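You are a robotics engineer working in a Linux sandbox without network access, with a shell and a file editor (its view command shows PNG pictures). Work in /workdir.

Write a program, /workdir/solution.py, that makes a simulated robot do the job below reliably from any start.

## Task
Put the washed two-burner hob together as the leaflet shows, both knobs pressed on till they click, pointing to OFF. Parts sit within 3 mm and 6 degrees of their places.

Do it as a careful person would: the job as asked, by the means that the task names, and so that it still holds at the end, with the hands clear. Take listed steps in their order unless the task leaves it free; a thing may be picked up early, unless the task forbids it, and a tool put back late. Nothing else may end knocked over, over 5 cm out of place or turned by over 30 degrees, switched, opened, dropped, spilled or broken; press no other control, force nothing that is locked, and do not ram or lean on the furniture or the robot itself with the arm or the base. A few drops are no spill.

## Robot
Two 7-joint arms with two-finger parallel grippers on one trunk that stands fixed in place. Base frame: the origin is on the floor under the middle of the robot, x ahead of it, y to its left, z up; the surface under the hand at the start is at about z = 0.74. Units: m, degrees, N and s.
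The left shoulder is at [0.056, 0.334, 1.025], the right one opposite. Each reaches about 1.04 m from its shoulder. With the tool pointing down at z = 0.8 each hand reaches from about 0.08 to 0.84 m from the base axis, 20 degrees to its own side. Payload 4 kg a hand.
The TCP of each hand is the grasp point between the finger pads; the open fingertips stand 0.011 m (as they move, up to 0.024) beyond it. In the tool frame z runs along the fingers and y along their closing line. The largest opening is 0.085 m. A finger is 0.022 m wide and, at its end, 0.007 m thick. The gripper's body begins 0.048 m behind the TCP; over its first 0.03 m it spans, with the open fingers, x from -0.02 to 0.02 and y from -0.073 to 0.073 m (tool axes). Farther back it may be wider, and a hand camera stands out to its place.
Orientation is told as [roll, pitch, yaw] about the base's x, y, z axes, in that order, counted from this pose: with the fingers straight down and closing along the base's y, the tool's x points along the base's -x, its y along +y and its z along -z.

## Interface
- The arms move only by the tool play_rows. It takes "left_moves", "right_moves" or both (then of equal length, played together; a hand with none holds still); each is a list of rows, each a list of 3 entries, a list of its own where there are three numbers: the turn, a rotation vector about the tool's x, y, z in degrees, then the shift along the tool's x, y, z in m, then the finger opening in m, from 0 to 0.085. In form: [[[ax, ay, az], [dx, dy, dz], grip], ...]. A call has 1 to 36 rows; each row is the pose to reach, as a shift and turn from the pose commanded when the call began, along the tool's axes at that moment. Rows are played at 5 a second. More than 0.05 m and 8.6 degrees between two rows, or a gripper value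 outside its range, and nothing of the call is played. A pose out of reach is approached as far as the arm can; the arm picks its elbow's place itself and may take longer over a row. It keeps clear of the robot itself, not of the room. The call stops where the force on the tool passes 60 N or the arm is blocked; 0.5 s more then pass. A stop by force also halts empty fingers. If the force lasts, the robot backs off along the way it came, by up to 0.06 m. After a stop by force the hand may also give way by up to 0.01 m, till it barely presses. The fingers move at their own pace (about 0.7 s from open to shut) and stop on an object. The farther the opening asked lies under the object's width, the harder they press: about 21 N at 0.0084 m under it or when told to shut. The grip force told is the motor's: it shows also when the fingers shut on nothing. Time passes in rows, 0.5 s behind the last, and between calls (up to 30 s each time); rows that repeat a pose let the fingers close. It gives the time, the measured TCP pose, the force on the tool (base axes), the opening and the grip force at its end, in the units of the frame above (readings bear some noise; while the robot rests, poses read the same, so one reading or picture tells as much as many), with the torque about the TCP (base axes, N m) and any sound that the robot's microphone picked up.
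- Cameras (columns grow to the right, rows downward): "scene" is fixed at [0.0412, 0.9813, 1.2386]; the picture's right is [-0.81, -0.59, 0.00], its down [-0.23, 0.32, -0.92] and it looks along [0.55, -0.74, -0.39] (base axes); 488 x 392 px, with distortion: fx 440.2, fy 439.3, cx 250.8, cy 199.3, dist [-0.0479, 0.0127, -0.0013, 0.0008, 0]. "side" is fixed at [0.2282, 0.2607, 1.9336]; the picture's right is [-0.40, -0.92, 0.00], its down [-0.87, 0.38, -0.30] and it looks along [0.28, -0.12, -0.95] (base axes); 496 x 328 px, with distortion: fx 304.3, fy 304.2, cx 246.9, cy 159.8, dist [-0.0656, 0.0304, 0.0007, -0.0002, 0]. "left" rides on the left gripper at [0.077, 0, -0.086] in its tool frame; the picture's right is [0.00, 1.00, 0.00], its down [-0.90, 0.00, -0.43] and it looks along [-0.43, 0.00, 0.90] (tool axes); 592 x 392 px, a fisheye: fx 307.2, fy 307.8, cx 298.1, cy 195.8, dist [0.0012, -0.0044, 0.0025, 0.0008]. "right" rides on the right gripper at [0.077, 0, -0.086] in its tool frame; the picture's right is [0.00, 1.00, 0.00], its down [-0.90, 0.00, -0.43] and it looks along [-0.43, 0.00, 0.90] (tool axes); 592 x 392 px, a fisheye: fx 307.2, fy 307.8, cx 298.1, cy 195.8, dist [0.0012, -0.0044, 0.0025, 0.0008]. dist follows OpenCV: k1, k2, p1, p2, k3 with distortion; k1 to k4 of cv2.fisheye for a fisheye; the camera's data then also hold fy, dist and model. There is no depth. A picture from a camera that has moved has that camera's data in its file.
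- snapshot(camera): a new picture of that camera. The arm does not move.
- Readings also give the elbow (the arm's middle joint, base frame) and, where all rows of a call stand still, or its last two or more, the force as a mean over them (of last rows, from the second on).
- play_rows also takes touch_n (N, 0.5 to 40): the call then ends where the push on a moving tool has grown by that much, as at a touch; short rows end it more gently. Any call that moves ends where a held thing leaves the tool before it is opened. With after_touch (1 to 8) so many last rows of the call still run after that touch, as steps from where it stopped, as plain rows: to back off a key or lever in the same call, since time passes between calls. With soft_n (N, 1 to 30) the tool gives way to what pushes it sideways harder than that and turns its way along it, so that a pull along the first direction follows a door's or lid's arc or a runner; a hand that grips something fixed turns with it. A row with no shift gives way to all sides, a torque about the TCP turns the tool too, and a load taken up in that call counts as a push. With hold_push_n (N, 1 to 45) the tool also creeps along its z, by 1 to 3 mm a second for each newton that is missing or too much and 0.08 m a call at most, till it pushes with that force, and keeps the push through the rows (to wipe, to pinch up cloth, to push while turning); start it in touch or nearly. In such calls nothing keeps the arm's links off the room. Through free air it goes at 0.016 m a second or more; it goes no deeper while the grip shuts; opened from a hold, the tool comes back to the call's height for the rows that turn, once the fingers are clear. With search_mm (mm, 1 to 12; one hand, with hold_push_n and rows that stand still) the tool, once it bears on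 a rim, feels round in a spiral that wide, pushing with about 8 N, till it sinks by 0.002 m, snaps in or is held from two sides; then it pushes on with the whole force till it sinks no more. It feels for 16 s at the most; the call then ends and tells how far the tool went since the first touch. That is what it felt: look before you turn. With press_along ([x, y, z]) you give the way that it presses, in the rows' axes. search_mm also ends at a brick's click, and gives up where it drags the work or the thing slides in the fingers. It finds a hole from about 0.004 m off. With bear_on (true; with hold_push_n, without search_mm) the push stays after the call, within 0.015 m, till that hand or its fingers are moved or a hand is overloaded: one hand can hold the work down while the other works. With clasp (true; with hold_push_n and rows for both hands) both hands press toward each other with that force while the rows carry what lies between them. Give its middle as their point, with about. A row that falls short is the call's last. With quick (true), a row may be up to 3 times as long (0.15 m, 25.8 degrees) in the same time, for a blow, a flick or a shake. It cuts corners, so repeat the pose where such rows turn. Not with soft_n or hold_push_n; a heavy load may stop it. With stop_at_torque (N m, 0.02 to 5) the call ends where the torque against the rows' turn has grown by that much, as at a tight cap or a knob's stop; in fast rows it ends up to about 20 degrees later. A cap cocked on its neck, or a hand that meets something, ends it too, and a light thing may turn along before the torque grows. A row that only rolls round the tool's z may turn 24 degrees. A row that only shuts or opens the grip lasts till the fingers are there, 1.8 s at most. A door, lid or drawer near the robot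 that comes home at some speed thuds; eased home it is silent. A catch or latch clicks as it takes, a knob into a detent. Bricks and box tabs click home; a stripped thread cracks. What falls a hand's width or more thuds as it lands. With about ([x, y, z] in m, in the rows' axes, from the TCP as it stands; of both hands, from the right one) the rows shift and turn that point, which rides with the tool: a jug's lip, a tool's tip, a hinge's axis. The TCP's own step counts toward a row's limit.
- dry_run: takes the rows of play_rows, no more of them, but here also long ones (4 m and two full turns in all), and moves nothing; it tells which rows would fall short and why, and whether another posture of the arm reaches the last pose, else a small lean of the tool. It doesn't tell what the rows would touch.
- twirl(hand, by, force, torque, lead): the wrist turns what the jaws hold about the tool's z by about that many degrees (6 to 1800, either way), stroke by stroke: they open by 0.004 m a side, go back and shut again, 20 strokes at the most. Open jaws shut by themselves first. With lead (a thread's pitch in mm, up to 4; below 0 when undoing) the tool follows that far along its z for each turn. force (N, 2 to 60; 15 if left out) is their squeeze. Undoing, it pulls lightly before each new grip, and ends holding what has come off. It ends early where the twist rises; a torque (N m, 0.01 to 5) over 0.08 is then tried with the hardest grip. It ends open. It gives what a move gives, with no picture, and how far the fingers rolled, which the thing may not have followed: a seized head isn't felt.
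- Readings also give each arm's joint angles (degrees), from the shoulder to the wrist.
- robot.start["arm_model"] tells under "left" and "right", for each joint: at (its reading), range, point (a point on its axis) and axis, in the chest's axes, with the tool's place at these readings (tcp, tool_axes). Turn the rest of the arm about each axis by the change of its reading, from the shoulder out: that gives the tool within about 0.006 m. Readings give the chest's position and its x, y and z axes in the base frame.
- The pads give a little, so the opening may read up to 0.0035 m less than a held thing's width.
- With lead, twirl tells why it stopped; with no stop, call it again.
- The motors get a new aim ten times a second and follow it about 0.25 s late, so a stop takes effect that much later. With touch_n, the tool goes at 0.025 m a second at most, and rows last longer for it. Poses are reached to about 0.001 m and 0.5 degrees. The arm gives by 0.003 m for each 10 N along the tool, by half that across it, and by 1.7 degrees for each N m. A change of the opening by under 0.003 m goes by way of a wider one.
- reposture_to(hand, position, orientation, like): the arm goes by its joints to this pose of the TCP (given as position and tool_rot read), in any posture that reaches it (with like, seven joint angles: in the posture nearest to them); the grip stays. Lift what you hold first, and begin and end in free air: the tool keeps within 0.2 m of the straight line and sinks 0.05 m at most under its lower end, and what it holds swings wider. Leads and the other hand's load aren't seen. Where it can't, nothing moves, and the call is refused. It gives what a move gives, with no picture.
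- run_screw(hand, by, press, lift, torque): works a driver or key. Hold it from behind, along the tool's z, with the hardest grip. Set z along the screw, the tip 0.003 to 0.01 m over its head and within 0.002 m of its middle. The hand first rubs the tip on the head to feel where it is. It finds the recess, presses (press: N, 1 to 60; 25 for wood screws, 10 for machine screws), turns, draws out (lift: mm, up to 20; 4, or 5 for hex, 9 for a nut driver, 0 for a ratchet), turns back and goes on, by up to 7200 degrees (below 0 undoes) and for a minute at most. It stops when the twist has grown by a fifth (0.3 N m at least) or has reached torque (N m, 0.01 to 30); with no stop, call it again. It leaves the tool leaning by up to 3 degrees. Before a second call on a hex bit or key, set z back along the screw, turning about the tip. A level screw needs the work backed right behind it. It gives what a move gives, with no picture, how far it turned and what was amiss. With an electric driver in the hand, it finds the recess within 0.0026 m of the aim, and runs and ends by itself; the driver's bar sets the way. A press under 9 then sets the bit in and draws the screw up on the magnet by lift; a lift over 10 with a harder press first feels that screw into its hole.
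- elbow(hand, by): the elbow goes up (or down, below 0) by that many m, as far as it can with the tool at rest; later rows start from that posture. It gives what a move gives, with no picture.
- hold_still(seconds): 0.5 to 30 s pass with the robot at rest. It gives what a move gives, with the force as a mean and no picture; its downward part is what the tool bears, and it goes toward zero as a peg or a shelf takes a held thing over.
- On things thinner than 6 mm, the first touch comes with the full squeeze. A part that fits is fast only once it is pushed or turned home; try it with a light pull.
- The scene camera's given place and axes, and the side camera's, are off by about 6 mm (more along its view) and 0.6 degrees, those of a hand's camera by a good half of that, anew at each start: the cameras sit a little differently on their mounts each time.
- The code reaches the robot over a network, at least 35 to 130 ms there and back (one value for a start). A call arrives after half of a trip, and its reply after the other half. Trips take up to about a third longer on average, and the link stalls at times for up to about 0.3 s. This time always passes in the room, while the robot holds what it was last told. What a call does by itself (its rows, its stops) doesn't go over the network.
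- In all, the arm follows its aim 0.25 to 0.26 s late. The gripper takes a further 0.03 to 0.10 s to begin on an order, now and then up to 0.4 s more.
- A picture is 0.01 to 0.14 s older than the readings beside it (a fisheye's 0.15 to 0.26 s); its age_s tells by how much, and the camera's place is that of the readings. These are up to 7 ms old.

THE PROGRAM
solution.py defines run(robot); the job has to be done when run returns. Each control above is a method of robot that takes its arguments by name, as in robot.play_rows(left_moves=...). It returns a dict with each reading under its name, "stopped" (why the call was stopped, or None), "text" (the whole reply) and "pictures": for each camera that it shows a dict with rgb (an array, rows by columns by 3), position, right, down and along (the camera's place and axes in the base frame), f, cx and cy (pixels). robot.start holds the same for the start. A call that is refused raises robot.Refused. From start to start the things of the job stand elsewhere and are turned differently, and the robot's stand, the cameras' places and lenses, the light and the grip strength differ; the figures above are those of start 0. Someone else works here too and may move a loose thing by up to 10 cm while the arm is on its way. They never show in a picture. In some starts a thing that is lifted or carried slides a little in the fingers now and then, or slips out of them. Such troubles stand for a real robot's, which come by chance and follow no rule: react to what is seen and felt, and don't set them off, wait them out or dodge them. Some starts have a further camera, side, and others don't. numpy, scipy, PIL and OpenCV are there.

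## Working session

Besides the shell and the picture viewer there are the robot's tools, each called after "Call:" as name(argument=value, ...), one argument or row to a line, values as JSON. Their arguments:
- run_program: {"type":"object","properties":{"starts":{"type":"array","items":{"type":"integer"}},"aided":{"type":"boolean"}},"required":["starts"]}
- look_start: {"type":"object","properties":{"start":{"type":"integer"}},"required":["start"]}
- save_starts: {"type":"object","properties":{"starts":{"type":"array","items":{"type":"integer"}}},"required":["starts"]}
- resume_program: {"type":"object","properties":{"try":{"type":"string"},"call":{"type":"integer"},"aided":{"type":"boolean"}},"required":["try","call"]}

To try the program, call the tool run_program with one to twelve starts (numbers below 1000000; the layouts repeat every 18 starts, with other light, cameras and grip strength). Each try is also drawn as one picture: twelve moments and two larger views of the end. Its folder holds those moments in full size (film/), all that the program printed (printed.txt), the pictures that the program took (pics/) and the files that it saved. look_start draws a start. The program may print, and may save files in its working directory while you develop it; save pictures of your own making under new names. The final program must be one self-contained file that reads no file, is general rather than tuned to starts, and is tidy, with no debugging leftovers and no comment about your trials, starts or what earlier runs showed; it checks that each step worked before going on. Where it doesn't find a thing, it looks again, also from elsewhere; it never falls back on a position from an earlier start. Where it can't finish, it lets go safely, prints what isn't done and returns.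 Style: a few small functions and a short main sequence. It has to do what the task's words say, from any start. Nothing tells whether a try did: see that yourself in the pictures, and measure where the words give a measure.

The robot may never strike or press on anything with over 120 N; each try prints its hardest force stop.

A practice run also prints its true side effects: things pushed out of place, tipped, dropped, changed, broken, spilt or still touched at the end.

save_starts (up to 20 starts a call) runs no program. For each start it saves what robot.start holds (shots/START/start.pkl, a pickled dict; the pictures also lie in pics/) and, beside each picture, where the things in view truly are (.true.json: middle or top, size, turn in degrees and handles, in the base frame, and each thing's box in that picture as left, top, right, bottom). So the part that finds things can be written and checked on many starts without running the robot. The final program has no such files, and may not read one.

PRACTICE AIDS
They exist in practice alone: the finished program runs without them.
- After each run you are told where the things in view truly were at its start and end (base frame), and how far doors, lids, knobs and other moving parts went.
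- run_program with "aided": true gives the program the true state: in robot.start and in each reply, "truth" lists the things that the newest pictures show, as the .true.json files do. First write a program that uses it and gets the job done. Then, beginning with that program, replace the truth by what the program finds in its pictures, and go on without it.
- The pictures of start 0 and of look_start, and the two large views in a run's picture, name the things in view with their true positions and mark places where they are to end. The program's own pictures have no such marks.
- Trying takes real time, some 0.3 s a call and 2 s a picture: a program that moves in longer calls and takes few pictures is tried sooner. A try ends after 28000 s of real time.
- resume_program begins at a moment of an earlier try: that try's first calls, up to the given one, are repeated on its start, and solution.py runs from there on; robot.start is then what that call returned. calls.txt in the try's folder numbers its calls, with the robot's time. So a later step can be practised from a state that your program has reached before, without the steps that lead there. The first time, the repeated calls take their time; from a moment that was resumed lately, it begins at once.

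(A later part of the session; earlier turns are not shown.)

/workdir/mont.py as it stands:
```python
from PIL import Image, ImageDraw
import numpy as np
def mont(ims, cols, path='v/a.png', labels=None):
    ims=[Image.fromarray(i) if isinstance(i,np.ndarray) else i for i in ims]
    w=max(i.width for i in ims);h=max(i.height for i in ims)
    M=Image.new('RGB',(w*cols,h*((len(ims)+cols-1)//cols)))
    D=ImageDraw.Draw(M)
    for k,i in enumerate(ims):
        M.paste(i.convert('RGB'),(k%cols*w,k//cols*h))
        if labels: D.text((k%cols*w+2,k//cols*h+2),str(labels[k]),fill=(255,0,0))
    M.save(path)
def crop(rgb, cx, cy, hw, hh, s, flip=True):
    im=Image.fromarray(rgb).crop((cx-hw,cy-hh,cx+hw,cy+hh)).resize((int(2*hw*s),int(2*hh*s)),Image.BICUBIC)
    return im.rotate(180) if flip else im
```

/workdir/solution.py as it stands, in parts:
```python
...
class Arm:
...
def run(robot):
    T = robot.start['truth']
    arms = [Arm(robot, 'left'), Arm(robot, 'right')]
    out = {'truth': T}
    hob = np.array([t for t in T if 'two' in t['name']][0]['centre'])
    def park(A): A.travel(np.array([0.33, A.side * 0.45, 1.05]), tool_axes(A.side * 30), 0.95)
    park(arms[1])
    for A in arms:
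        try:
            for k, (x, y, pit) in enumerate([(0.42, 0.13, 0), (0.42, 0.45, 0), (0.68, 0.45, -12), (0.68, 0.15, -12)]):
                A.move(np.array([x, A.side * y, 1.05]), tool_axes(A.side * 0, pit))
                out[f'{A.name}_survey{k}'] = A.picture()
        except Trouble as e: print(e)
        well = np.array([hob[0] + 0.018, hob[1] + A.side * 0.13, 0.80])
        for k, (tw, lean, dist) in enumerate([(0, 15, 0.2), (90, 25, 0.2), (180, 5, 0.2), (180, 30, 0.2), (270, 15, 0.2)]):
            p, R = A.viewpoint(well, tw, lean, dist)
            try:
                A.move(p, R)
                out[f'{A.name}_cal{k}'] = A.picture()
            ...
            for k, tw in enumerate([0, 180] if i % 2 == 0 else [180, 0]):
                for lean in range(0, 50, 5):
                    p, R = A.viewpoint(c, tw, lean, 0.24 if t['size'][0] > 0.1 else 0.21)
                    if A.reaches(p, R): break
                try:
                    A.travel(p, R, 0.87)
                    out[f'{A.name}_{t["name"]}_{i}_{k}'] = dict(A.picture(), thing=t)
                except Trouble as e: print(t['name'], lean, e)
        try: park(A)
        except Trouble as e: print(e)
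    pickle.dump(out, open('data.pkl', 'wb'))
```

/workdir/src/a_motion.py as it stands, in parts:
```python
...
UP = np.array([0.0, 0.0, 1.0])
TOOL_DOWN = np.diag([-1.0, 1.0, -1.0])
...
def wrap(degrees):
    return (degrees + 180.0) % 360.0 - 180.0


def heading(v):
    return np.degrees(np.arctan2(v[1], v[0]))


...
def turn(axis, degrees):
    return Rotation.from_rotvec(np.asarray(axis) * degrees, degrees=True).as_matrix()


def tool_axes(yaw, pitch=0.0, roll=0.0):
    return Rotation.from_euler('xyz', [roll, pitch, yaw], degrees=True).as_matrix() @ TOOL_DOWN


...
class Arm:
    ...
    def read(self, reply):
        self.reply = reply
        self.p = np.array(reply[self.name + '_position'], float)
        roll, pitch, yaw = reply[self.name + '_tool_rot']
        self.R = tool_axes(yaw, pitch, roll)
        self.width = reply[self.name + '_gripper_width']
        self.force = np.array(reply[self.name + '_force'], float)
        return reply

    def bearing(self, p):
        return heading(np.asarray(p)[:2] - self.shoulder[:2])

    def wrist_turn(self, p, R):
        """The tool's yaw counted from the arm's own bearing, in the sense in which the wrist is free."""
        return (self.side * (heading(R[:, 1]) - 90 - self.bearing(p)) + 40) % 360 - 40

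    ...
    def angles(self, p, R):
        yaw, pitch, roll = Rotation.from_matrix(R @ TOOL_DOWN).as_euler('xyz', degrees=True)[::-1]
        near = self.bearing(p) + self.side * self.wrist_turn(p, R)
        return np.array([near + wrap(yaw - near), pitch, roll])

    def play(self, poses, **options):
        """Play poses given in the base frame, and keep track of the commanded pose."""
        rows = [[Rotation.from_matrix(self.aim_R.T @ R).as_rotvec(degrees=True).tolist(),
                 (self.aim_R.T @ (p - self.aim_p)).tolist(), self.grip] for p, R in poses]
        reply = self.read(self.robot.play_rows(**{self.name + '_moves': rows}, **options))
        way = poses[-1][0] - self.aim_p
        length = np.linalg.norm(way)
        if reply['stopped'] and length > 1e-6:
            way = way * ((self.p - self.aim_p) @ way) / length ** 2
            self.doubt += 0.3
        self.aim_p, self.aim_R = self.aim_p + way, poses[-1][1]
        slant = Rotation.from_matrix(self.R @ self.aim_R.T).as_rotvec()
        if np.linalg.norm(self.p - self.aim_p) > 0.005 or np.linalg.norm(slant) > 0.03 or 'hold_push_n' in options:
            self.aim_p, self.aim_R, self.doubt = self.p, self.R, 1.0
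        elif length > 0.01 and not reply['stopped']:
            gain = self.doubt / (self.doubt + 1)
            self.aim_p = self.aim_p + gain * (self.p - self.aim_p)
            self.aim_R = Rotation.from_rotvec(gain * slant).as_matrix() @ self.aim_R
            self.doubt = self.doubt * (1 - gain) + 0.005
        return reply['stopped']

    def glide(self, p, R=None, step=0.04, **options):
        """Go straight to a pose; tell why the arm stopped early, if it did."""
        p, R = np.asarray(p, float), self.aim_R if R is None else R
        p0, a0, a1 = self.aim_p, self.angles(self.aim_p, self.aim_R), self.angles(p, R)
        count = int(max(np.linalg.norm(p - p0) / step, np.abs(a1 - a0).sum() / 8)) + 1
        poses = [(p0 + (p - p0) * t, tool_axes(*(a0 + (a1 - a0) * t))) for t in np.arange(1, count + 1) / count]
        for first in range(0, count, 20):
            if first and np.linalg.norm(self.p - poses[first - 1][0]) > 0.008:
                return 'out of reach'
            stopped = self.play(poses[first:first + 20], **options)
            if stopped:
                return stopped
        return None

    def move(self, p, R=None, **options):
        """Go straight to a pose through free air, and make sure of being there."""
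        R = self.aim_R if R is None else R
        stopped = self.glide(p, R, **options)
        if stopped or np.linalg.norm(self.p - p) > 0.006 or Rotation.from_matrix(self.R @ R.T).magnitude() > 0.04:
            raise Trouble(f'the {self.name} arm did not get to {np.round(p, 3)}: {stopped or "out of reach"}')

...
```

Call:
run_program(
  starts=[0,15],
  aided=true,
)

```text
start 0: the program crashed; ended at 125 s after 100 calls; force stops 0; side effects: none; picture: runs/007_start0/film.png
truly, at the start (base frame, m): big burner cup middle [0.479, 0.561, 0.758], turned 19.0 degrees; spill dish middle [0.673, 0.562, 0.746], turned 87.0 degrees; big flame crown middle [0.461, -0.004, 0.748], turned -94.0 degrees; big burner disc middle [0.459, 0.408, 0.747], turned -116.0 degrees; pot rest middle [0.893, 0.491, 0.763], turned 169.0 degrees; small burner cup middle [0.446, -0.109, 0.758], turned -61.0 degrees; spill dish middle [0.584, -0.239, 0.746], turned -91.0 degrees; small flame crown middle [0.476, 0.311, 0.748], turned 3.0 degrees; small burner disc middle [0.447, -0.22, 0.747], turned 79.0 degrees; pot rest middle [0.792, -0.311, 0.763], turned 46.0 degrees; control knob middle [0.424, 0.084, 0.751], turned -16.0 degrees; control knob middle [0.485, 0.121, 0.751], turned -79.0 degrees; two-burner hob middle [0.671, 0.122, 0.779], turned -90.0 degrees
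truly, at the end (base frame, m): big burner cup middle [0.479, 0.561, 0.758], turned 19.0 degrees; spill dish middle [0.673, 0.562, 0.746], turned 87.0 degrees; big flame crown middle [0.461, -0.004, 0.748], turned -94.0 degrees; big burner disc middle [0.459, 0.408, 0.747], turned -116.0 degrees; pot rest middle [0.893, 0.491, 0.763], turned 169.0 degrees; small burner cup middle [0.446, -0.109, 0.758], turned -61.0 degrees; spill dish middle [0.584, -0.239, 0.746], turned -91.0 degrees; small flame crown middle [0.476, 0.311, 0.748], turned 3.0 degrees; small burner disc middle [0.447, -0.22, 0.747], turned 79.0 degrees; pot rest middle [0.792, -0.311, 0.763], turned 46.0 degrees; control knob middle [0.424, 0.084, 0.751], turned -16.0 degrees; control knob middle [0.485, 0.121, 0.751], turned -79.0 degrees; two-burner hob middle [0.671, 0.122, 0.779], turned -90.0 degrees
left 0 [0.677 0.254 0.904] True [-22.6, 54.7, -63.3, 77.9, 58.2, 64.0, 142.5]
left 1 [0.647 0.273 0.894] True [-20.8, 38.8, -40.4, 98.1, 48.6, 32.5, 52.2]
left 2 [0.665 0.255 0.902] True [-4.1, 46.2, -23.2, 67.4, 19.1, 64.8, -11.9]
left 3 [0.625 0.26  0.883] True [-8.1, 32.0, -20.9, 108.8, 46.4, 14.8, -41.9]
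left 4 [0.66  0.241 0.9  ] True [2.9, 38.0, -9.7, 82.8, 9.4, 44.8, -98.2]
Traceback (most recent call last):
  File "solution.py", line 190, in run
    A.travel(p, R, 0.87)
    ~~~~~~~~^^^^^^^^^^^^
  File "solution.py", line 133, in travel
    self.move(at_height(p, max(height, p[2])), R, **options)
    ~~~~~~~~~^^^^^^^^^^^^^^^^^^^^^^^^^^^^^^^^^^^^^^^^^^^^^^^
  File "solution.py", line 125, in move
    stopped = self.glide(p, R, **options)
  File "solution.py", line 117, in glide
    stopped = self.play(poses[first:first + 20], **options)
  File "solution.py", line 91, in play
    reply = self.read(self.robot.play_rows(**{self.name + '_moves': rows}, **options))
                      ~~~~~~~~~~~~~~~~~~~~^^^^^^^^^^^^^^^^^^^^^^^^^^^^^^^^^^^^^^^^^^^
Refused: row 1 steps farther than a row can; nothing moved

start 15: the program crashed; ended at 112 s after 89 calls; force stops 0; side effects: none; picture: runs/007_start15/film.png
truly, at the start (base frame, m): big burner cup middle [0.459, 0.194, 0.758], turned -93.0 degrees; spill dish middle [0.605, 0.364, 0.746], turned 4.0 degrees; big flame crown middle [0.453, -0.142, 0.748], turned -90.0 degrees; big burner disc middle [0.452, 0.333, 0.747], turned 3.0 degrees; pot rest middle [0.822, 0.362, 0.763], turned -92.0 degrees; small burner cup middle [0.448, -0.23, 0.758], turned -102.0 degrees; spill dish middle [0.674, -0.521, 0.746], turned -172.0 degrees; small flame crown middle [0.455, 0.096, 0.748], turned -99.0 degrees; small burner disc middle [0.512, -0.324, 0.747], turned -96.0 degrees; pot rest middle [0.93, -0.412, 0.763], turned 93.0 degrees; control knob middle [0.479, 0.023, 0.751], turned -24.0 degrees; control knob middle [0.46, -0.053, 0.751], turned -118.0 degrees; two-burner hob middle [0.671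, -0.027, 0.779], turned -90.0 degrees
truly, at the end (base frame, m): big burner cup middle [0.459, 0.194, 0.758], turned -93.0 degrees; spill dish middle [0.605, 0.364, 0.746], turned 4.0 degrees; big flame crown middle [0.453, -0.142, 0.748], turned -90.0 degrees; big burner disc middle [0.452, 0.333, 0.747], turned 3.0 degrees; pot rest middle [0.822, 0.362, 0.763], turned -92.0 degrees; small burner cup middle [0.448, -0.23, 0.758], turned -102.0 degrees; spill dish middle [0.674, -0.521, 0.746], turned -172.0 degrees; small flame crown middle [0.455, 0.096, 0.748], turned -99.0 degrees; small burner disc middle [0.512, -0.324, 0.747], turned -96.0 degrees; pot rest middle [0.93, -0.412, 0.763], turned 93.0 degrees; control knob middle [0.479, 0.023, 0.751], turned -24.0 degrees; control knob middle [0.46, -0.053, 0.751], turned -118.0 degrees; two-burner hob middle [0.671, -0.027, 0.779], turned -90.0 degrees; hob leaflet middle [0.98, -0.026, 0.873], turned -90.0 degrees
left 0 [0.677 0.107 0.904] True [-5.3, 55.9, -58.0, 69.2, 53.8, 65.0, 148.9]
left 1 [0.653 0.132 0.894] True [-4.1, 41.3, -36.2, 91.3, 43.1, 33.9, 58.4]
left 2 [0.666 0.111 0.902] True [12.2, 50.3, -17.6, 57.5, 14.5, 69.0, -7.7]
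left 3 [0.628 0.126 0.883] True [5.0, 35.6, -21.7, 101.9, 41.9, 18.4, -36.6]
left 4 [0.659 0.098 0.9  ] True [16.8, 42.3, -8.4, 74.3, 8.2, 49.0, -96.3]
Traceback (most recent call last):
  File "solution.py", line 190, in run
    A.travel(p, R, 0.87)
    ~~~~~~~~^^^^^^^^^^^^
  File "solution.py", line 133, in travel
    self.move(at_height(p, max(height, p[2])), R, **options)
    ~~~~~~~~~^^^^^^^^^^^^^^^^^^^^^^^^^^^^^^^^^^^^^^^^^^^^^^^
  File "solution.py", line 125, in move
    stopped = self.glide(p, R, **options)
  File "solution.py", line 117, in glide
    stopped = self.play(poses[first:first + 20], **options)
  File "solution.py", line 91, in play
    reply = self.read(self.robot.play_rows(**{self.name + '_moves': rows}, **options))
                      ~~~~~~~~~~~~~~~~~~~~^^^^^^^^^^^^^^^^^^^^^^^^^^^^^^^^^^^^^^^^^^^
Refused: row 1 steps farther than a row can; nothing moved
```

```bash
cd /workdir; python3 - <<'E'
s=open('src/a_motion.py').read()
a=s.index("        p0, a0, a1 = self.aim_p"); b=s.index("    def move(self")
s=s[:a]+'''        for _ in range(12):
            p0, a0, a1 = self.aim_p, self.angles(self.aim_p, self.aim_R), self.angles(p, R)
            count = int(max(np.linalg.norm(p - p0) / step, np.abs(a1 - a0).sum() / 8)) + 1
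            poses = [(p0 + (p - p0) * t, tool_axes(*(a0 + (a1 - a0) * t)))
                     for t in np.arange(1, min(count, 20) + 1) / count]
            stopped = self.play(poses, **options)
            if stopped or count <= 20:
                return stopped
        return 'out of reach'

'''+s[b:]
s=s.replace("""            self.aim_p, self.aim_R, self.doubt = self.p, self.R, 1.0
""","""            if 'hold_push_n' not in options: print('resync', self.name, np.round(self.p - self.aim_p, 4), np.degrees(slant).round(1), reply['stopped'], reply['text'][-300:] if 0 else '')
            self.aim_p, self.aim_R, self.doubt = self.p, self.R, 1.0
""")
open('src/a_motion.py','w').write(s)
E
cp /tmp/main.py collect_main.py; cat src/a_motion.py collect_main.py > solution.py
```

```text
(no output)
```

Call:
run_program(
  starts=[0,15],
  aided=true,
)

```text
start 0: the program ran to its end; ended at 242 s after 192 calls; force stops 0; side effects: none; picture: runs/008_start0/film.png
truly, at the start (base frame, m): big burner cup middle [0.479, 0.561, 0.758], turned 19.0 degrees; spill dish middle [0.673, 0.562, 0.746], turned 87.0 degrees; big flame crown middle [0.461, -0.004, 0.748], turned -94.0 degrees; big burner disc middle [0.459, 0.408, 0.747], turned -116.0 degrees; pot rest middle [0.893, 0.491, 0.763], turned 169.0 degrees; small burner cup middle [0.446, -0.109, 0.758], turned -61.0 degrees; spill dish middle [0.584, -0.239, 0.746], turned -91.0 degrees; small flame crown middle [0.476, 0.311, 0.748], turned 3.0 degrees; small burner disc middle [0.447, -0.22, 0.747], turned 79.0 degrees; pot rest middle [0.792, -0.311, 0.763], turned 46.0 degrees; control knob middle [0.424, 0.084, 0.751], turned -16.0 degrees; control knob middle [0.485, 0.121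, 0.751], turned -79.0 degrees; two-burner hob middle [0.671, 0.122, 0.779], turned -90.0 degrees
truly, at the end (base frame, m): big burner cup middle [0.479, 0.561, 0.758], turned 19.0 degrees; spill dish middle [0.673, 0.562, 0.746], turned 87.0 degrees; big flame crown middle [0.461, -0.004, 0.748], turned -94.0 degrees; big burner disc middle [0.459, 0.408, 0.747], turned -116.0 degrees; pot rest middle [0.893, 0.491, 0.763], turned 169.0 degrees; small burner cup middle [0.446, -0.109, 0.758], turned -61.0 degrees; spill dish middle [0.584, -0.239, 0.746], turned -91.0 degrees; small flame crown middle [0.476, 0.311, 0.748], turned 3.0 degrees; small burner disc middle [0.447, -0.22, 0.747], turned 79.0 degrees; pot rest middle [0.792, -0.311, 0.763], turned 46.0 degrees; control knob middle [0.424, 0.084, 0.751], turned -16.0 degrees; control knob middle [0.485, 0.121, 0.751], turned -79.0 degrees; two-burner hob middle [0.671, 0.122, 0.779], turned -90.0 degrees
left 0 [0.677 0.254 0.904] True [-22.3, 54.0, -62.1, 78.0, 57.0, 63.3, 143.1]
left 1 [0.647 0.273 0.894] True [-20.4, 38.8, -40.2, 98.2, 48.9, 32.6, 51.7]
left 2 [0.665 0.255 0.902] True [-4.5, 46.3, -23.5, 67.3, 18.8, 65.0, -11.3]
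left 3 [0.625 0.26  0.883] True [-7.9, 32.0, -20.9, 108.8, 46.5, 15.0, -42.5]
left 4 [0.66  0.241 0.9  ] True [2.4, 38.2, -10.2, 82.6, 9.4, 44.9, -98.1]
resync left [ 0.0012 -0.0007  0.0011] [ 28.6  -0.8 -89.8] None 
resync left [ 0.001  -0.0001  0.0009] [  40.    10.6 -117.3] None 
resync left [-0.0002 -0.0006  0.0005] [  39.8   10.6 -116.3] None 
resync left [-0.0014 -0.0008 -0.    ] [  39.3   11.2 -115.1] None 
resync left [-0.0027 -0.0011 -0.0004] [  38.7   11.4 -114.5] None 
resync left [-0.0032 -0.0005 -0.    ] [  40.2   14.1 -117.9] None 
resync left [-0.0036 -0.0014 -0.0005] [  40.    14.6 -117.1] None 
resync left [-0.0051 -0.0015 -0.0004] [  39.4   14.5 -116. ] None 
resync left [-0.0063 -0.0009 -0.0008] [  39.    14.5 -114.7] None 
resync left [-0.0078 -0.0012 -0.0015] [  38.2   14.9 -113.6] None 
resync left [-0.0085 -0.0011 -0.0009] [  37.8   14.9 -112.2] None 
resync left [-0.0099 -0.0025 -0.0015] [  38.9   18.2 -115.9] None 
pot rest 25 the left arm did not get to [0.832 0.48  0.891]: out of reach
resync left [-0.0023  0.0005 -0.0417] [-0.1 -0.5 -0. ] None 
the left arm did not get to [0.821 0.477 0.95 ]: out of reach
right 0 [ 0.678 -0.014  0.904] True [6.1, 59.8, -56.9, 58.0, 53.5, 68.8, 153.8]
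right 1 [ 0.657 -0.042  0.894] True [4.5, 46.1, -37.9, 82.4, 43.8, 39.2, 60.5]
right 2 [ 0.668 -0.019  0.902] True [20.0, 57.3, -21.9, 43.5, 19.1, 76.8, -7.6]
right 3 [ 0.631 -0.038  0.883] True [9.7, 40.5, -27.4, 94.2, 45.4, 23.8, -37.3]
right 4 [ 0.658 -0.007  0.9  ] True [21.8, 47.9, -14.3, 63.8, 13.9, 54.8, -99.1]

start 15: the program ran to its end; ended at 232 s after 189 calls; force stops 0; side effects: none; picture: runs/008_start15/film.png
truly, at the start (base frame, m): big burner cup middle [0.459, 0.194, 0.758], turned -93.0 degrees; spill dish middle [0.605, 0.364, 0.746], turned 4.0 degrees; big flame crown middle [0.453, -0.142, 0.748], turned -90.0 degrees; big burner disc middle [0.452, 0.333, 0.747], turned 3.0 degrees; pot rest middle [0.822, 0.362, 0.763], turned -92.0 degrees; small burner cup middle [0.448, -0.23, 0.758], turned -102.0 degrees; spill dish middle [0.674, -0.521, 0.746], turned -172.0 degrees; small flame crown middle [0.455, 0.096, 0.748], turned -99.0 degrees; small burner disc middle [0.512, -0.324, 0.747], turned -96.0 degrees; pot rest middle [0.93, -0.412, 0.763], turned 93.0 degrees; control knob middle [0.479, 0.023, 0.751], turned -24.0 degrees; control knob middle [0.46, -0.053, 0.751], turned -118.0 degrees; two-burner hob middle [0.671, -0.027, 0.779], turned -90.0 degrees
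truly, at the end (base frame, m): big burner cup middle [0.459, 0.194, 0.758], turned -93.0 degrees; spill dish middle [0.605, 0.364, 0.746], turned 4.0 degrees; big flame crown middle [0.453, -0.142, 0.748], turned -90.0 degrees; big burner disc middle [0.452, 0.333, 0.747], turned 3.0 degrees; pot rest middle [0.822, 0.362, 0.763], turned -92.0 degrees; small burner cup middle [0.448, -0.23, 0.758], turned -102.0 degrees; spill dish middle [0.674, -0.521, 0.746], turned -172.0 degrees; small flame crown middle [0.455, 0.096, 0.748], turned -99.0 degrees; small burner disc middle [0.512, -0.324, 0.747], turned -96.0 degrees; pot rest middle [0.93, -0.412, 0.763], turned 93.0 degrees; control knob middle [0.479, 0.023, 0.751], turned -24.0 degrees; control knob middle [0.46, -0.053, 0.751], turned -118.0 degrees; hob leaflet middle [0.98, -0.026, 0.873], turned -90.0 degrees; two-burner hob middle [0.671, -0.027, 0.779], turned -90.0 degrees
left 0 [0.677 0.107 0.904] True [-5.4, 55.7, -57.9, 69.5, 53.7, 64.6, 149.0]
left 1 [0.653 0.132 0.894] True [-4.0, 41.2, -36.0, 91.1, 42.4, 34.0, 59.0]
left 2 [0.666 0.111 0.902] True [11.9, 50.4, -18.6, 57.5, 15.7, 69.2, -8.1]
left 3 [0.628 0.126 0.883] True [5.8, 35.3, -20.6, 102.2, 41.7, 17.8, -36.7]
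left 4 [0.659 0.098 0.9  ] True [17.1, 42.2, -7.8, 74.6, 7.8, 48.6, -96.2]
resync left [-0.0043  0.0004 -0.0012] [-13.4  -0.5 103.6] None 
resync left [-0.0067 -0.0006 -0.0013] [-18.9   6.3 135.2] None 
pot rest 10 the left arm did not get to [0.8   0.361 0.903]: out of reach
resync left [-0.0017 -0.0005 -0.0368] [ 0.  -0.1  0.1] None 
the left arm did not get to [0.793 0.361 0.95 ]: out of reach
right 0 [ 0.677 -0.16   0.904] True [-13.0, 57.0, -64.4, 73.3, 59.4, 66.8, 144.2]
right 1 [ 0.651 -0.183  0.894] True [-13.0, 41.8, -43.2, 94.4, 51.1, 35.7, 51.7]
right 2 [ 0.666 -0.163  0.902] True [3.0, 49.4, -27.7, 62.4, 23.2, 67.8, -13.4]
right 3 [ 0.626 -0.175  0.883] True [-3.1, 35.0, -26.7, 105.2, 52.8, 18.7, -46.6]
right 4 [ 0.659 -0.15   0.9  ] True [7.8, 41.2, -16.2, 77.9, 15.4, 48.1, -102.1]
resync right [-0.0043  0.0003 -0.0013] [ 30.3 -12.4 -99.9] None 
resync right [-0.0057  0.0014 -0.0017] [  39.7   -8.5 -116.2] None 
resync right [-0.006   0.0005 -0.0016] [  39.8   -8.1 -115.6] None 
resync right [-0.0072  0.0005 -0.002 ] [  39.4   -7.9 -114.7] None 
resync right [-0.0081  0.0003 -0.0017] [  42.1   -5.9 -117.9] None 
resync right [-0.0088  0.0012 -0.0029] [  41.6   -5.8 -117.2] None 
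resync right [-0.0101  0.0004 -0.0022] [  41.5   -5.1 -116.1] None 
resync right [-0.0107  0.0014 -0.0023] [  41.5   -4.7 -115.4] None 
resync right [-0.0114  0.0019 -0.0034] [  41.    -4.5 -114.6] None 
resync right [-0.0122  0.0021 -0.0032] [  41.    -4.  -113.8] None 
resync right [-0.0134  0.0016 -0.004 ] [  40.6   -3.8 -112.8] None 
resync right [-0.0145  0.002  -0.0035] [  43.1   -1.6 -116.4] None 
pot rest 25 the right arm did not get to [ 0.873 -0.407  0.893]: out of reach
resync right [-0.0022  0.0005 -0.0412] [-0.2 -0.4 -0. ] None 
the right arm did not get to [ 0.855 -0.404  0.95 ]: out of reach
```

```bash
cd /workdir; python3 - <<'E'
s=open('src/a_motion.py').read()
s=s.replace('''def tool_axes(yaw, pitch=0.0, roll=0.0):
    return Rotation.from_euler('xyz', [roll, pitch, yaw], degrees=True).as_matrix() @ TOOL_DOWN
''','''def tool_axes(yaw, lean_x=0.0, lean_y=0.0):
    """The tool's axes when it is yawed about the vertical and then leant over about a level axis."""
    return turn([lean_x, lean_y, 0.0], 1.0) @ turn(UP, yaw) @ TOOL_DOWN


def yaw_and_lean(R):
    """The inverse of tool_axes."""
    lean = Rotation.align_vectors([R[:, 2]], [-UP])[0]
    return np.array([heading(lean.inv().apply(R[:, 1])) - 90, *lean.as_rotvec(degrees=True)[:2]])
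''')
s=s.replace('''        roll, pitch, yaw = reply[self.name + '_tool_rot']
        self.R = tool_axes(yaw, pitch, roll)
''','''        self.R = Rotation.from_euler('xyz', reply[self.name + '_tool_rot'], degrees=True).as_matrix() @ TOOL_DOWN
''')
s=s.replace("(heading(R[:, 1]) - 90 - self.bearing(p))","(yaw_and_lean(R)[0] - self.bearing(p))")
s=s.replace('''        yaw, pitch, roll = Rotation.from_matrix(R @ TOOL_DOWN).as_euler('xyz', degrees=True)[::-1]
        near = self.bearing(p) + self.side * self.wrist_turn(p, R)
        return np.array([near + wrap(yaw - near), pitch, roll])
''','''        return np.array([self.bearing(p) + self.side * self.wrist_turn(p, R), *yaw_and_lean(R)[1:]])
''')
s=s.replace("""            count = int(max(np.linalg.norm(p - p0) / step, np.abs(a1 - a0).sum() / 8)) + 1
""","""            count = int(max(np.linalg.norm(p - p0) / step, np.linalg.norm(a1 - a0) / 7.5)) + 1
""")
open('src/a_motion.py','w').write(s)
s=open('collect_main.py').read()
s=s.replace("tool_axes(A.side * 0, pit)","tool_axes(0, 0, pit)").replace("        try: park(A)\n","        try:\n            A.move(np.array([0.6, A.p[1], 0.92])); park(A)\n")
s=s.replace("    park(arms[1])\n","""    park(arms[1])
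    if robot.start['left_position'][0] > 0:
        r = robot.dry_run(left_moves=[[[0,0,0],[-0.2,0,0],0.085],[[0,0,0],[-0.5,0,0.1],0.085]]); print({k: v for k, v in r.items() if k != 'truth'})
""")
open('collect_main.py','w').write(s)
E
cat src/a_motion.py collect_main.py > solution.py
```

```text
(no output)
```

Call:
run_program(
  starts=[4,6,13,14],
  aided=true,
)

```text
start 4: the program ran to its end; ended at 196 s after 166 calls; force stops 0; side effects: none; picture: runs/009_start4/film.png
truly, at the start (base frame, m): big burner cup middle [0.354, 0.185, 0.758], turned -162.0 degrees; spill dish middle [0.509, 0.355, 0.746], turned -98.0 degrees; big flame crown middle [0.366, -0.171, 0.748], turned -87.0 degrees; big burner disc middle [0.359, 0.369, 0.747], turned -84.0 degrees; pot rest middle [0.729, 0.41, 0.763], turned -129.0 degrees; small burner cup middle [0.343, -0.29, 0.758], turned 1.0 degrees; spill dish middle [0.501, -0.411, 0.746], turned -88.0 degrees; small flame crown middle [0.355, 0.101, 0.748], turned -102.0 degrees; small burner disc middle [0.369, -0.435, 0.747], turned 41.0 degrees; pot rest middle [0.77, -0.444, 0.763], turned 84.0 degrees; control knob middle [0.347, 0.027, 0.751], turned 50.0 degrees; control knob middle [0.377, -0.036, 0.751], turned -57.0 degrees; two-burner hob middle [0.571, -0.027, 0.779], turned -90.0 degrees
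truly, at the end (base frame, m): big burner cup middle [0.354, 0.185, 0.758], turned -162.0 degrees; spill dish middle [0.509, 0.355, 0.746], turned -98.0 degrees; big flame crown middle [0.366, -0.171, 0.748], turned -87.0 degrees; big burner disc middle [0.359, 0.369, 0.747], turned -84.0 degrees; pot rest middle [0.729, 0.41, 0.763], turned -129.0 degrees; small burner cup middle [0.343, -0.29, 0.758], turned 1.0 degrees; spill dish middle [0.501, -0.411, 0.746], turned -88.0 degrees; small flame crown middle [0.355, 0.101, 0.748], turned -102.0 degrees; small burner disc middle [0.369, -0.435, 0.747], turned 41.0 degrees; pot rest middle [0.77, -0.444, 0.763], turned 84.0 degrees; control knob middle [0.347, 0.027, 0.751], turned 50.0 degrees; control knob middle [0.377, -0.036, 0.751], turned -57.0 degrees
0.178  0.883]: out of reach
right 3 [ 0.527 -0.178  0.883] True [64.7, 68.9, 102.4, 110.9, -86.3, 85.1, -175.4]
resync right [-0.0002 -0.019  -0.0026] [-46.2 -17.6 138.9] None 
resync right [-0.0002 -0.0188 -0.0026] [-46.2 -17.6 138.9] None 
resync right [-0.0002 -0.019  -0.0026] [-46.2 -17.6 138.9] None 
resync right [-0.0002 -0.0189 -0.0026] [-46.2 -17.6 138.9] None 
resync right [-0.0002 -0.0189 -0.0026] [-46.2 -17.6 138.9] None 
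resync right [-0.0002 -0.0189 -0.0026] [-46.2 -17.6 138.9] None 
resync right [-0.0002 -0.0188 -0.0026] [-46.2 -17.6 138.9] None 
resync right [-0.0002 -0.019  -0.0026] [-46.2 -17.6 138.9] None 
resync right [-0.0002 -0.0189 -0.0026] [-46.2 -17.6 138.9] None 
resync right [-0.0002 -0.0189 -0.0026] [-46.2 -17.6 138.9] None 
resync right [-0.0002 -0.0189 -0.0026] [-46.2 -17.6 138.9] None 
resync right [-0.0002 -0.0189 -0.0026] [-46.2 -17.6 138.9] None 
the right arm did not get to [ 0.559 -0.151  0.9  ]: out of reach
right 4 [ 0.559 -0.151  0.9  ] True [64.6, 68.9, 102.4, 110.9, -86.3, 85.1, -175.4]
resync right [ 0.1233 -0.0879  0.0208] [-13.4 -21.4 100.3] None 
the right arm did not get to [ 0.435 -0.09   0.876]: out of reach
resync right [ 0.0834 -0.0783  0.0208] [  4.9 -21.6  11.6] None 
the right arm did not get to [ 0.473 -0.098  0.876]: out of reach
resync right [0.007  0.0068 0.0009] [-0.1  0.1 79.4] None 
resync right [0.0105 0.0092 0.0013] [  0.    0.  115.5] None 
control knob 0 the right arm did not get to [ 0.368 -0.044  0.87 ]: out of reach
resync right [0.023  0.1404 0.0012] [  0.    0.  130.3] None 
big flame crown 0 the right arm did not get to [ 0.356 -0.177  0.87 ]: out of reach
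resync right [ 0.0051 -0.0002 -0.0006] [ 0.1  0.  56.2] None 
resync right [ 0.0094 -0.0002 -0.0004] [ 0.3 -0.1 85.8] None 
small burner cup 0 the right arm did not get to [ 0.331 -0.292  0.871]: out of reach
resync right [-0.0184  0.137   0.0012] [-1.000e-01 -7.000e-01  1.125e+02] None 
small burner disc 0 the right arm did not get to [ 0.358 -0.431  0.87 ]: out of reach
resync right [ 0.0019 -0.0002 -0.0014] [-0.1  0.  88.3] None 
resync right [ 0.0014 -0.0009 -0.0013] [ -0.2   0.2 118.3] None 
spill dish 0 the right arm did not get to [ 0.498 -0.411  0.888]: out of reach
resync right [-0.2549  0.0292 -0.0177] [ -4.7   4.  116.6] None 
pot rest 5 the right arm did not get to [ 0.755 -0.442  0.904]: out of reach
resync right [-0.0044  0.003  -0.0042] [ 0.  -0.7  0.2] None 
the right arm did not get to [ 0.33 -0.45  1.05]: out of reach

start 6: the program ran to its end; ended at 262 s after 190 calls; force stops 0; side effects: none; picture: runs/009_start6/film.png
truly, at the start (base frame, m): big burner cup middle [0.349, 0.272, 0.758], turned -95.0 degrees; spill dish middle [0.445, 0.492, 0.746], turned 66.0 degrees; big flame crown middle [0.372, -0.036, 0.748], turned 168.0 degrees; big burner disc middle [0.707, 0.386, 0.747], turned 8.0 degrees; pot rest middle [0.663, 0.53, 0.763], turned -13.0 degrees; small burner cup middle [0.361, -0.118, 0.758], turned 85.0 degrees; spill dish middle [0.525, -0.376, 0.746], turned -76.0 degrees; small flame crown middle [0.329, 0.173, 0.748], turned -29.0 degrees; small burner disc middle [0.374, -0.241, 0.747], turned 26.0 degrees; pot rest middle [0.734, -0.373, 0.763], turned 19.0 degrees; control knob middle [0.361, 0.101, 0.751], turned -20.0 degrees; control knob middle [0.377, 0.044, 0.751], turned -94.0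 degrees; two-burner hob middle [0.571, 0.073, 0.779], turned -90.0 degrees
truly, at the end (base frame, m): big burner cup middle [0.349, 0.272, 0.758], turned -95.0 degrees; spill dish middle [0.445, 0.492, 0.746], turned 66.0 degrees; big flame crown middle [0.372, -0.036, 0.748], turned 168.0 degrees; big burner disc middle [0.707, 0.386, 0.747], turned 8.0 degrees; pot rest middle [0.663, 0.53, 0.763], turned -13.0 degrees; small burner cup middle [0.361, -0.118, 0.758], turned 85.0 degrees; spill dish middle [0.525, -0.376, 0.746], turned -76.0 degrees; small flame crown middle [0.329, 0.173, 0.748], turned -29.0 degrees; small burner disc middle [0.374, -0.241, 0.747], turned 26.0 degrees; pot rest middle [0.734, -0.373, 0.763], turned 19.0 degrees; control knob middle [0.361, 0.101, 0.751], turned -20.0 degrees; control knob middle [0.377, 0.044, 0.751], turned -94.0 degrees
{'stopped': None, 'text': 'left hand would fall short: row 2 (row 2: joint 4, 6 at its end (1 is at the shoulder); short by 0.298 m and 0.0 degrees; no clear posture reaches the last pose from here)', 'left hand would fall short': 'row 2 (row 2: joint 4, 6 at its end (1 is at the shoulder); short by 0.298 m and 0.0 degrees; no clear posture reaches the last pose from here)', 'pictures': {}}
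left 0 [0.577 0.206 0.904] True [-22.5, 43.6, -60.3, 96.8, 52.1, 53.2, 138.7]
left 1 [0.55  0.228 0.894] True [-13.6, 27.1, -32.9, 115.4, 43.4, 20.7, 52.6]
left 2 [0.566 0.209 0.902] True [3.0, 34.0, -16.1, 89.4, 11.3, 53.0, -8.5]
left 3 [0.526 0.219 0.883] True [11.2, 21.9, -2.8, 125.7, 23.5, 2.8, -22.8]
left 4 [0.559 0.195 0.9  ] True [23.7, 27.5, 12.3, 102.2, -9.7, 36.2, -82.4]
right 0 [ 0.578 -0.063  0.904] True [-4.9, 49.5, -60.9, 86.8, 55.0, 58.6, 140.4]
right 1 [ 0.557 -0.091  0.894] True [0.1, 33.6, -36.3, 105.5, 44.9, 27.3, 53.3]
right 2 [ 0.568 -0.068  0.902] True [16.3, 40.7, -19.5, 77.5, 15.1, 59.2, -10.3]
right 3 [ 0.531 -0.087  0.883] True [15.6, 27.4, -14.9, 116.2, 42.6, 9.6, -39.7]
right 4 [ 0.558 -0.056  0.9  ] True [25.2, 33.5, -5.7, 91.0, 5.6, 40.9, -95.6]

start 13: the program ran to its end; ended at 258 s after 188 calls; force stops 0; side effects: none; picture: runs/009_start13/film.png
truly, at the start (base frame, m): big burner cup middle [0.419, 0.383, 0.758], turned 105.0 degrees; spill dish middle [0.496, 0.664, 0.746], turned 79.0 degrees; big flame crown middle [0.418, 0.047, 0.748], turned -85.0 degrees; big burner disc middle [0.388, 0.521, 0.747], turned -12.0 degrees; pot rest middle [0.725, 0.56, 0.763], turned 9.0 degrees; small burner cup middle [0.407, -0.099, 0.758], turned -6.0 degrees; spill dish middle [0.638, -0.198, 0.746], turned -76.0 degrees; small flame crown middle [0.425, 0.303, 0.748], turned 3.0 degrees; small burner disc middle [0.445, -0.213, 0.747], turned -156.0 degrees; pot rest middle [0.854, -0.24, 0.763], turned 150.0 degrees; control knob middle [0.415, 0.202, 0.751], turned -85.0 degrees; control knob middle [0.399, 0.119, 0.751], turned -84.0 degrees; two-burner hob middle [0.621, 0.173, 0.779], turned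 -90.0 degrees
truly, at the end (base frame, m): big burner cup middle [0.419, 0.383, 0.758], turned 105.0 degrees; spill dish middle [0.496, 0.664, 0.746], turned 79.0 degrees; big flame crown middle [0.418, 0.047, 0.748], turned -85.0 degrees; big burner disc middle [0.388, 0.521, 0.747], turned -12.0 degrees; pot rest middle [0.725, 0.56, 0.763], turned 9.0 degrees; small burner cup middle [0.407, -0.099, 0.758], turned -6.0 degrees; spill dish middle [0.638, -0.198, 0.746], turned -76.0 degrees; small flame crown middle [0.425, 0.303, 0.748], turned 3.0 degrees; small burner disc middle [0.445, -0.213, 0.747], turned -156.0 degrees; pot rest middle [0.854, -0.24, 0.763], turned 150.0 degrees; control knob middle [0.415, 0.202, 0.751], turned -85.0 degrees; control knob middle [0.399, 0.119, 0.751], turned -84.0 degrees
{'stopped': None, 'text': 'left hand would fall short: row 2 (row 2: joint 4, 7 at its end (1 is at the shoulder); short by 0.233 m and 0.0 degrees; no clear posture reaches the last pose from here)', 'left hand would fall short': 'row 2 (row 2: joint 4, 7 at its end (1 is at the shoulder); short by 0.233 m and 0.0 degrees; no clear posture reaches the last pose from here)', 'pictures': {}}
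left 0 [0.627 0.304 0.904] True [-35.9, 66.0, -89.0, 89.8, 77.8, 79.7, 128.4]
left 1 [0.596 0.32  0.894] True [-44.5, 59.5, -84.3, 108.0, 85.0, 63.3, 26.7]
left 2 [0.615 0.304 0.902] True [-30.4, 57.6, -72.4, 80.2, 57.8, 76.8, -39.5]
left 3 [0.574 0.306 0.883] True [-40.6, 44.1, -66.1, 117.5, 87.7, 40.6, -75.9]
left 4 [0.611 0.289 0.9  ] True [-29.1, 45.3, -58.3, 93.3, 52.7, 54.2, -132.5]
right 0 [0.629 0.036 0.904] True [9.4, 58.6, -59.2, 63.4, 55.2, 67.7, 151.0]
right 1 [0.61  0.006 0.894] True [7.8, 44.7, -40.4, 86.3, 46.4, 38.5, 57.6]
right 2 [0.619 0.03  0.902] True [24.6, 53.7, -21.9, 51.3, 18.8, 72.7, -8.8]
right 3 [0.585 0.007 0.883] True [15.2, 38.7, -26.7, 97.9, 46.9, 22.1, -39.6]
right 4 [0.608 0.041 0.9  ] True [27.1, 45.4, -13.8, 68.7, 13.0, 52.4, -98.7]

start 14: the program ran to its end; ended at 242 s after 188 calls; force stops 0; side effects: none; picture: runs/009_start14/film.png
truly, at the start (base frame, m): big burner cup middle [0.416, 0.233, 0.758], turned -78.0 degrees; spill dish middle [0.644, 0.414, 0.746], turned 169.0 degrees; big flame crown middle [0.397, -0.096, 0.748], turned -66.0 degrees; big burner disc middle [0.391, 0.403, 0.747], turned -75.0 degrees; pot rest middle [0.895, 0.413, 0.763], turned -11.0 degrees; small burner cup middle [0.54, -0.286, 0.758], turned 155.0 degrees; spill dish middle [0.553, -0.423, 0.746], turned 175.0 degrees; small flame crown middle [0.413, 0.139, 0.748], turned -100.0 degrees; small burner disc middle [0.407, -0.367, 0.747], turned 125.0 degrees; pot rest middle [0.788, -0.444, 0.763], turned 24.0 degrees; control knob middle [0.437, 0.026, 0.751], turned -91.0 degrees; control knob middle [0.363, -0.01, 0.751], turned 131.0 degrees; two-burner hob middle [0.621, 0.023, 0.779], turned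 -90.0 degrees
truly, at the end (base frame, m): big burner cup middle [0.416, 0.233, 0.758], turned -78.0 degrees; spill dish middle [0.644, 0.414, 0.746], turned 169.0 degrees; big flame crown middle [0.397, -0.096, 0.748], turned -66.0 degrees; big burner disc middle [0.391, 0.403, 0.747], turned -75.0 degrees; pot rest middle [0.895, 0.413, 0.763], turned -11.0 degrees; small burner cup middle [0.54, -0.286, 0.758], turned 155.0 degrees; spill dish middle [0.553, -0.423, 0.746], turned 175.0 degrees; small flame crown middle [0.413, 0.139, 0.748], turned -100.0 degrees; small burner disc middle [0.407, -0.367, 0.747], turned 125.0 degrees; pot rest middle [0.788, -0.444, 0.763], turned 24.0 degrees; control knob middle [0.437, 0.026, 0.751], turned -91.0 degrees; control knob middle [0.363, -0.01, 0.751], turned 131.0 degrees
{'stopped': None, 'text': 'left hand would fall short: row 2 (row 2: joint 6 at its end (1 is at the shoulder); short by 0.294 m and 0.0 degrees; no clear posture reaches the last pose from here)', 'left hand would fall short': 'row 2 (row 2: joint 6 at its end (1 is at the shoulder); short by 0.294 m and 0.0 degrees; no clear posture reaches the last pose from here)', 'pictures': {}}
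left 0 [0.627 0.157 0.904] True [-14.0, 49.5, -59.4, 84.4, 53.4, 58.8, 142.6]
left 1 [0.602 0.181 0.894] True [-8.8, 34.0, -34.5, 103.8, 42.5, 27.2, 55.8]
left 2 [0.616 0.16  0.902] True [7.3, 41.4, -17.6, 75.2, 13.6, 60.1, -8.9]
left 3 [0.577 0.173 0.883] True [5.6, 28.4, -14.7, 114.1, 38.0, 10.5, -34.9]
left 4 [0.609 0.147 0.9  ] True [16.5, 34.3, -3.3, 89.4, 3.5, 41.4, -93.8]
right 0 [ 0.627 -0.112  0.904] True [-10.3, 54.3, -65.2, 80.8, 59.3, 64.2, 140.8]
right 1 [ 0.604 -0.137  0.894] True [-9.9, 38.8, -44.8, 100.5, 52.7, 33.6, 48.5]
right 2 [ 0.617 -0.116  0.902] True [7.0, 45.2, -27.7, 71.0, 22.0, 63.7, -14.3]
right 3 [ 0.578 -0.131  0.883] True [2.8, 31.4, -24.7, 111.3, 53.8, 14.9, -49.0]
right 4 [ 0.608 -0.103  0.9  ] True [13.1, 37.1, -15.7, 85.8, 15.1, 43.9, -102.9]
```

```bash
cd /workdir; uniq runs/009_start4/printed.txt | head -24 | cut -c1-200; python3 -c "
import pickle
for s in range(18):
    d=pickle.load(open(f'shots/{s}/start.pkl','rb')); print(s,d['left_joint angles'],d['right_joint angles'])
"
```

```text
{'stopped': None, 'text': 'left hand would fall short: row 1, 2 (row 1: joint 6 at its end (1 is at the shoulder); short by 0.003 m and 0.0 degrees; no clear posture reaches the last pose from here)',
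left 0 [0.578 0.108 0.904] True [-10.4, 46.9, -59.7, 90.7, 53.1, 55.9, 140.4]
left 1 [0.555 0.134 0.894] True [-3.9, 30.8, -34.7, 109.5, 43.4, 24.6, 53.7]
left 2 [0.567 0.113 0.902] True [12.2, 38.0, -18.6, 81.9, 13.9, 57.2, -9.8]
left 3 [0.53  0.129 0.883] True [17.5, 25.1, -6.6, 119.7, 25.0, 5.6, -23.2]
left 4 [0.558 0.1   0.9  ] True [31.5, 30.8, 10.1, 96.0, -8.5, 38.6, -83.7]
right 0 [ 0.577 -0.161  0.904] True [58.2, 46.2, 70.1, 97.0, -57.2, 59.9, -133.8]
resync right [0.0064 0.0065 0.0039] [-10.9  -0.7  24.2] None 
the right arm did not get to [ 0.552 -0.185  0.894]: out of reach
right 1 [ 0.552 -0.185  0.894] True [64.5, 68.8, 102.5, 110.8, -86.2, 85.2, -175.4]
resync right [-0.0076 -0.0141 -0.0042] [-22.4 -18.9 113.4] None 
the right arm did not get to [ 0.566 -0.165  0.902]: out of reach
right 2 [ 0.566 -0.165  0.902] True [64.5, 68.8, 102.5, 110.8, -86.2, 85.2, -175.4]
resync right [0.0309 0.     0.0142] [-50.  -11.6 104.6] None 
the right arm did not get to [ 0.527 -0.178  0.883]: out of reach
right 3 [ 0.527 -0.178  0.883] True [64.7, 68.9, 102.4, 110.9, -86.3, 85.1, -175.4]
resync right [-0.0002 -0.019  -0.0026] [-46.2 -17.6 138.9] None 
resync right [-0.0002 -0.0188 -0.0026] [-46.2 -17.6 138.9] None 
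resync right [-0.0002 -0.019  -0.0026] [-46.2 -17.6 138.9] None 
resync right [-0.0002 -0.0189 -0.0026] [-46.2 -17.6 138.9] None 
resync right [-0.0002 -0.0188 -0.0026] [-46.2 -17.6 138.9] None 
resync right [-0.0002 -0.019  -0.0026] [-46.2 -17.6 138.9] None 
resync right [-0.0002 -0.0189 -0.0026] [-46.2 -17.6 138.9] None 
the right arm did not get to [ 0.559 -0.151  0.9  ]: out of reach
0 [-42.4, 30.0, -73.2, 93.2, 29.2, 78.9, 145.5] [-1.3, 21.0, -41.3, 83.4, 13.9, 80.8, 139.7]
1 [-1.0, 16.4, -34.3, 84.9, 9.3, 81.5, 146.4] [-35.9, 30.4, -74.5, 81.1, 29.2, 89.9, 143.6]
2 [4.5, 13.1, -23.9, 83.2, 5.3, 84.9, 151.7] [-19.0, 31.3, -55.4, 84.2, 26.0, 78.0, 142.2]
3 [0.9, 12.0, -25.1, 90.1, 5.1, 79.0, 153.6] [5.2, 19.5, -33.0, 78.5, 10.5, 85.1, 142.4]
4 [13.4, 20.6, -25.3, 73.5, 8.7, 87.7, 142.3] [45.2, 25.0, 74.5, 81.9, -24.1, 90.8, -152.5]
5 [-21.0, 12.9, -32.0, 81.3, 6.8, 87.7, 169.4] [0.0, 33.6, -39.9, 74.7, 21.1, 79.0, 141.1]
6 [-12.0, 20.9, -34.6, 81.5, 11.7, 81.1, 157.5] [-2.0, 19.1, -40.0, 81.9, 12.2, 83.4, 142.2]
7 [-3.1, 11.3, -29.4, 86.7, 5.6, 83.4, 153.5] [-16.6, 32.3, -54.8, 82.6, 26.5, 78.6, 140.8]
8 [-21.7, 35.8, -57.2, 79.8, 29.9, 80.3, 144.5] [-30.9, 21.5, -72.1, 87.8, 20.5, 85.6, 138.4]
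9 [-8.7, 33.2, -48.8, 78.3, 24.8, 79.4, 140.2] [-32.5, 32.9, -70.4, 87.7, 31.2, 81.4, 140.4]
10 [6.6, 18.6, -29.8, 79.1, 9.2, 84.7, 144.0] [-10.3, 28.1, -44.4, 77.5, 19.4, 82.0, 146.7]
11 [-1.1, 29.7, -34.5, 78.2, 16.7, 77.1, 146.5] [-25.9, 31.7, -62.4, 86.3, 28.3, 79.2, 141.6]
12 [-2.6, 16.8, -37.2, 83.0, 10.1, 83.6, 145.4] [-23.8, 18.1, -61.1, 85.5, 15.9, 85.6, 142.7]
13 [-42.4, 48.1, -96.4, 93.2, 47.8, 92.6, 125.7] [36.8, 16.0, -7.6, 81.1, 2.1, 83.0, 135.7]
14 [6.7, 18.2, -29.5, 77.8, 8.9, 86.2, 144.5] [-38.3, 27.0, -72.0, 81.1, 25.6, 89.9, 148.3]
15 [-2.8, 31.6, -39.5, 77.5, 20.0, 77.9, 143.3] [-32.4, 33.8, -73.8, 84.0, 32.3, 86.0, 139.2]
16 [-9.7, 19.5, -27.5, 88.0, 9.2, 74.7, 161.1] [1.7, 21.9, -39.4, 81.6, 13.8, 81.3, 138.8]
17 [-24.8, 9.4, -48.5, 89.8, 7.1, 83.9, 155.9] [-5.0, 19.0, -41.9, 86.1, 12.7, 79.8, 142.4]
```

```bash
cd /workdir; python3 -c "
from mont import *
import pickle,glob
d=pickle.load(open('runs/009_start14/data.pkl','rb'))
ks=[f'{a}_survey{k}' for a in ['left','right'] for k in range(4)]+['left_cal%d'%k for k in [0,1,3,4]]
mont([cv for cv in [Image.fromarray(d[k]['rgb']).resize((444,294),Image.LANCZOS) for k in ks]],4,labels=ks)
"
```

```text
(no output)
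```

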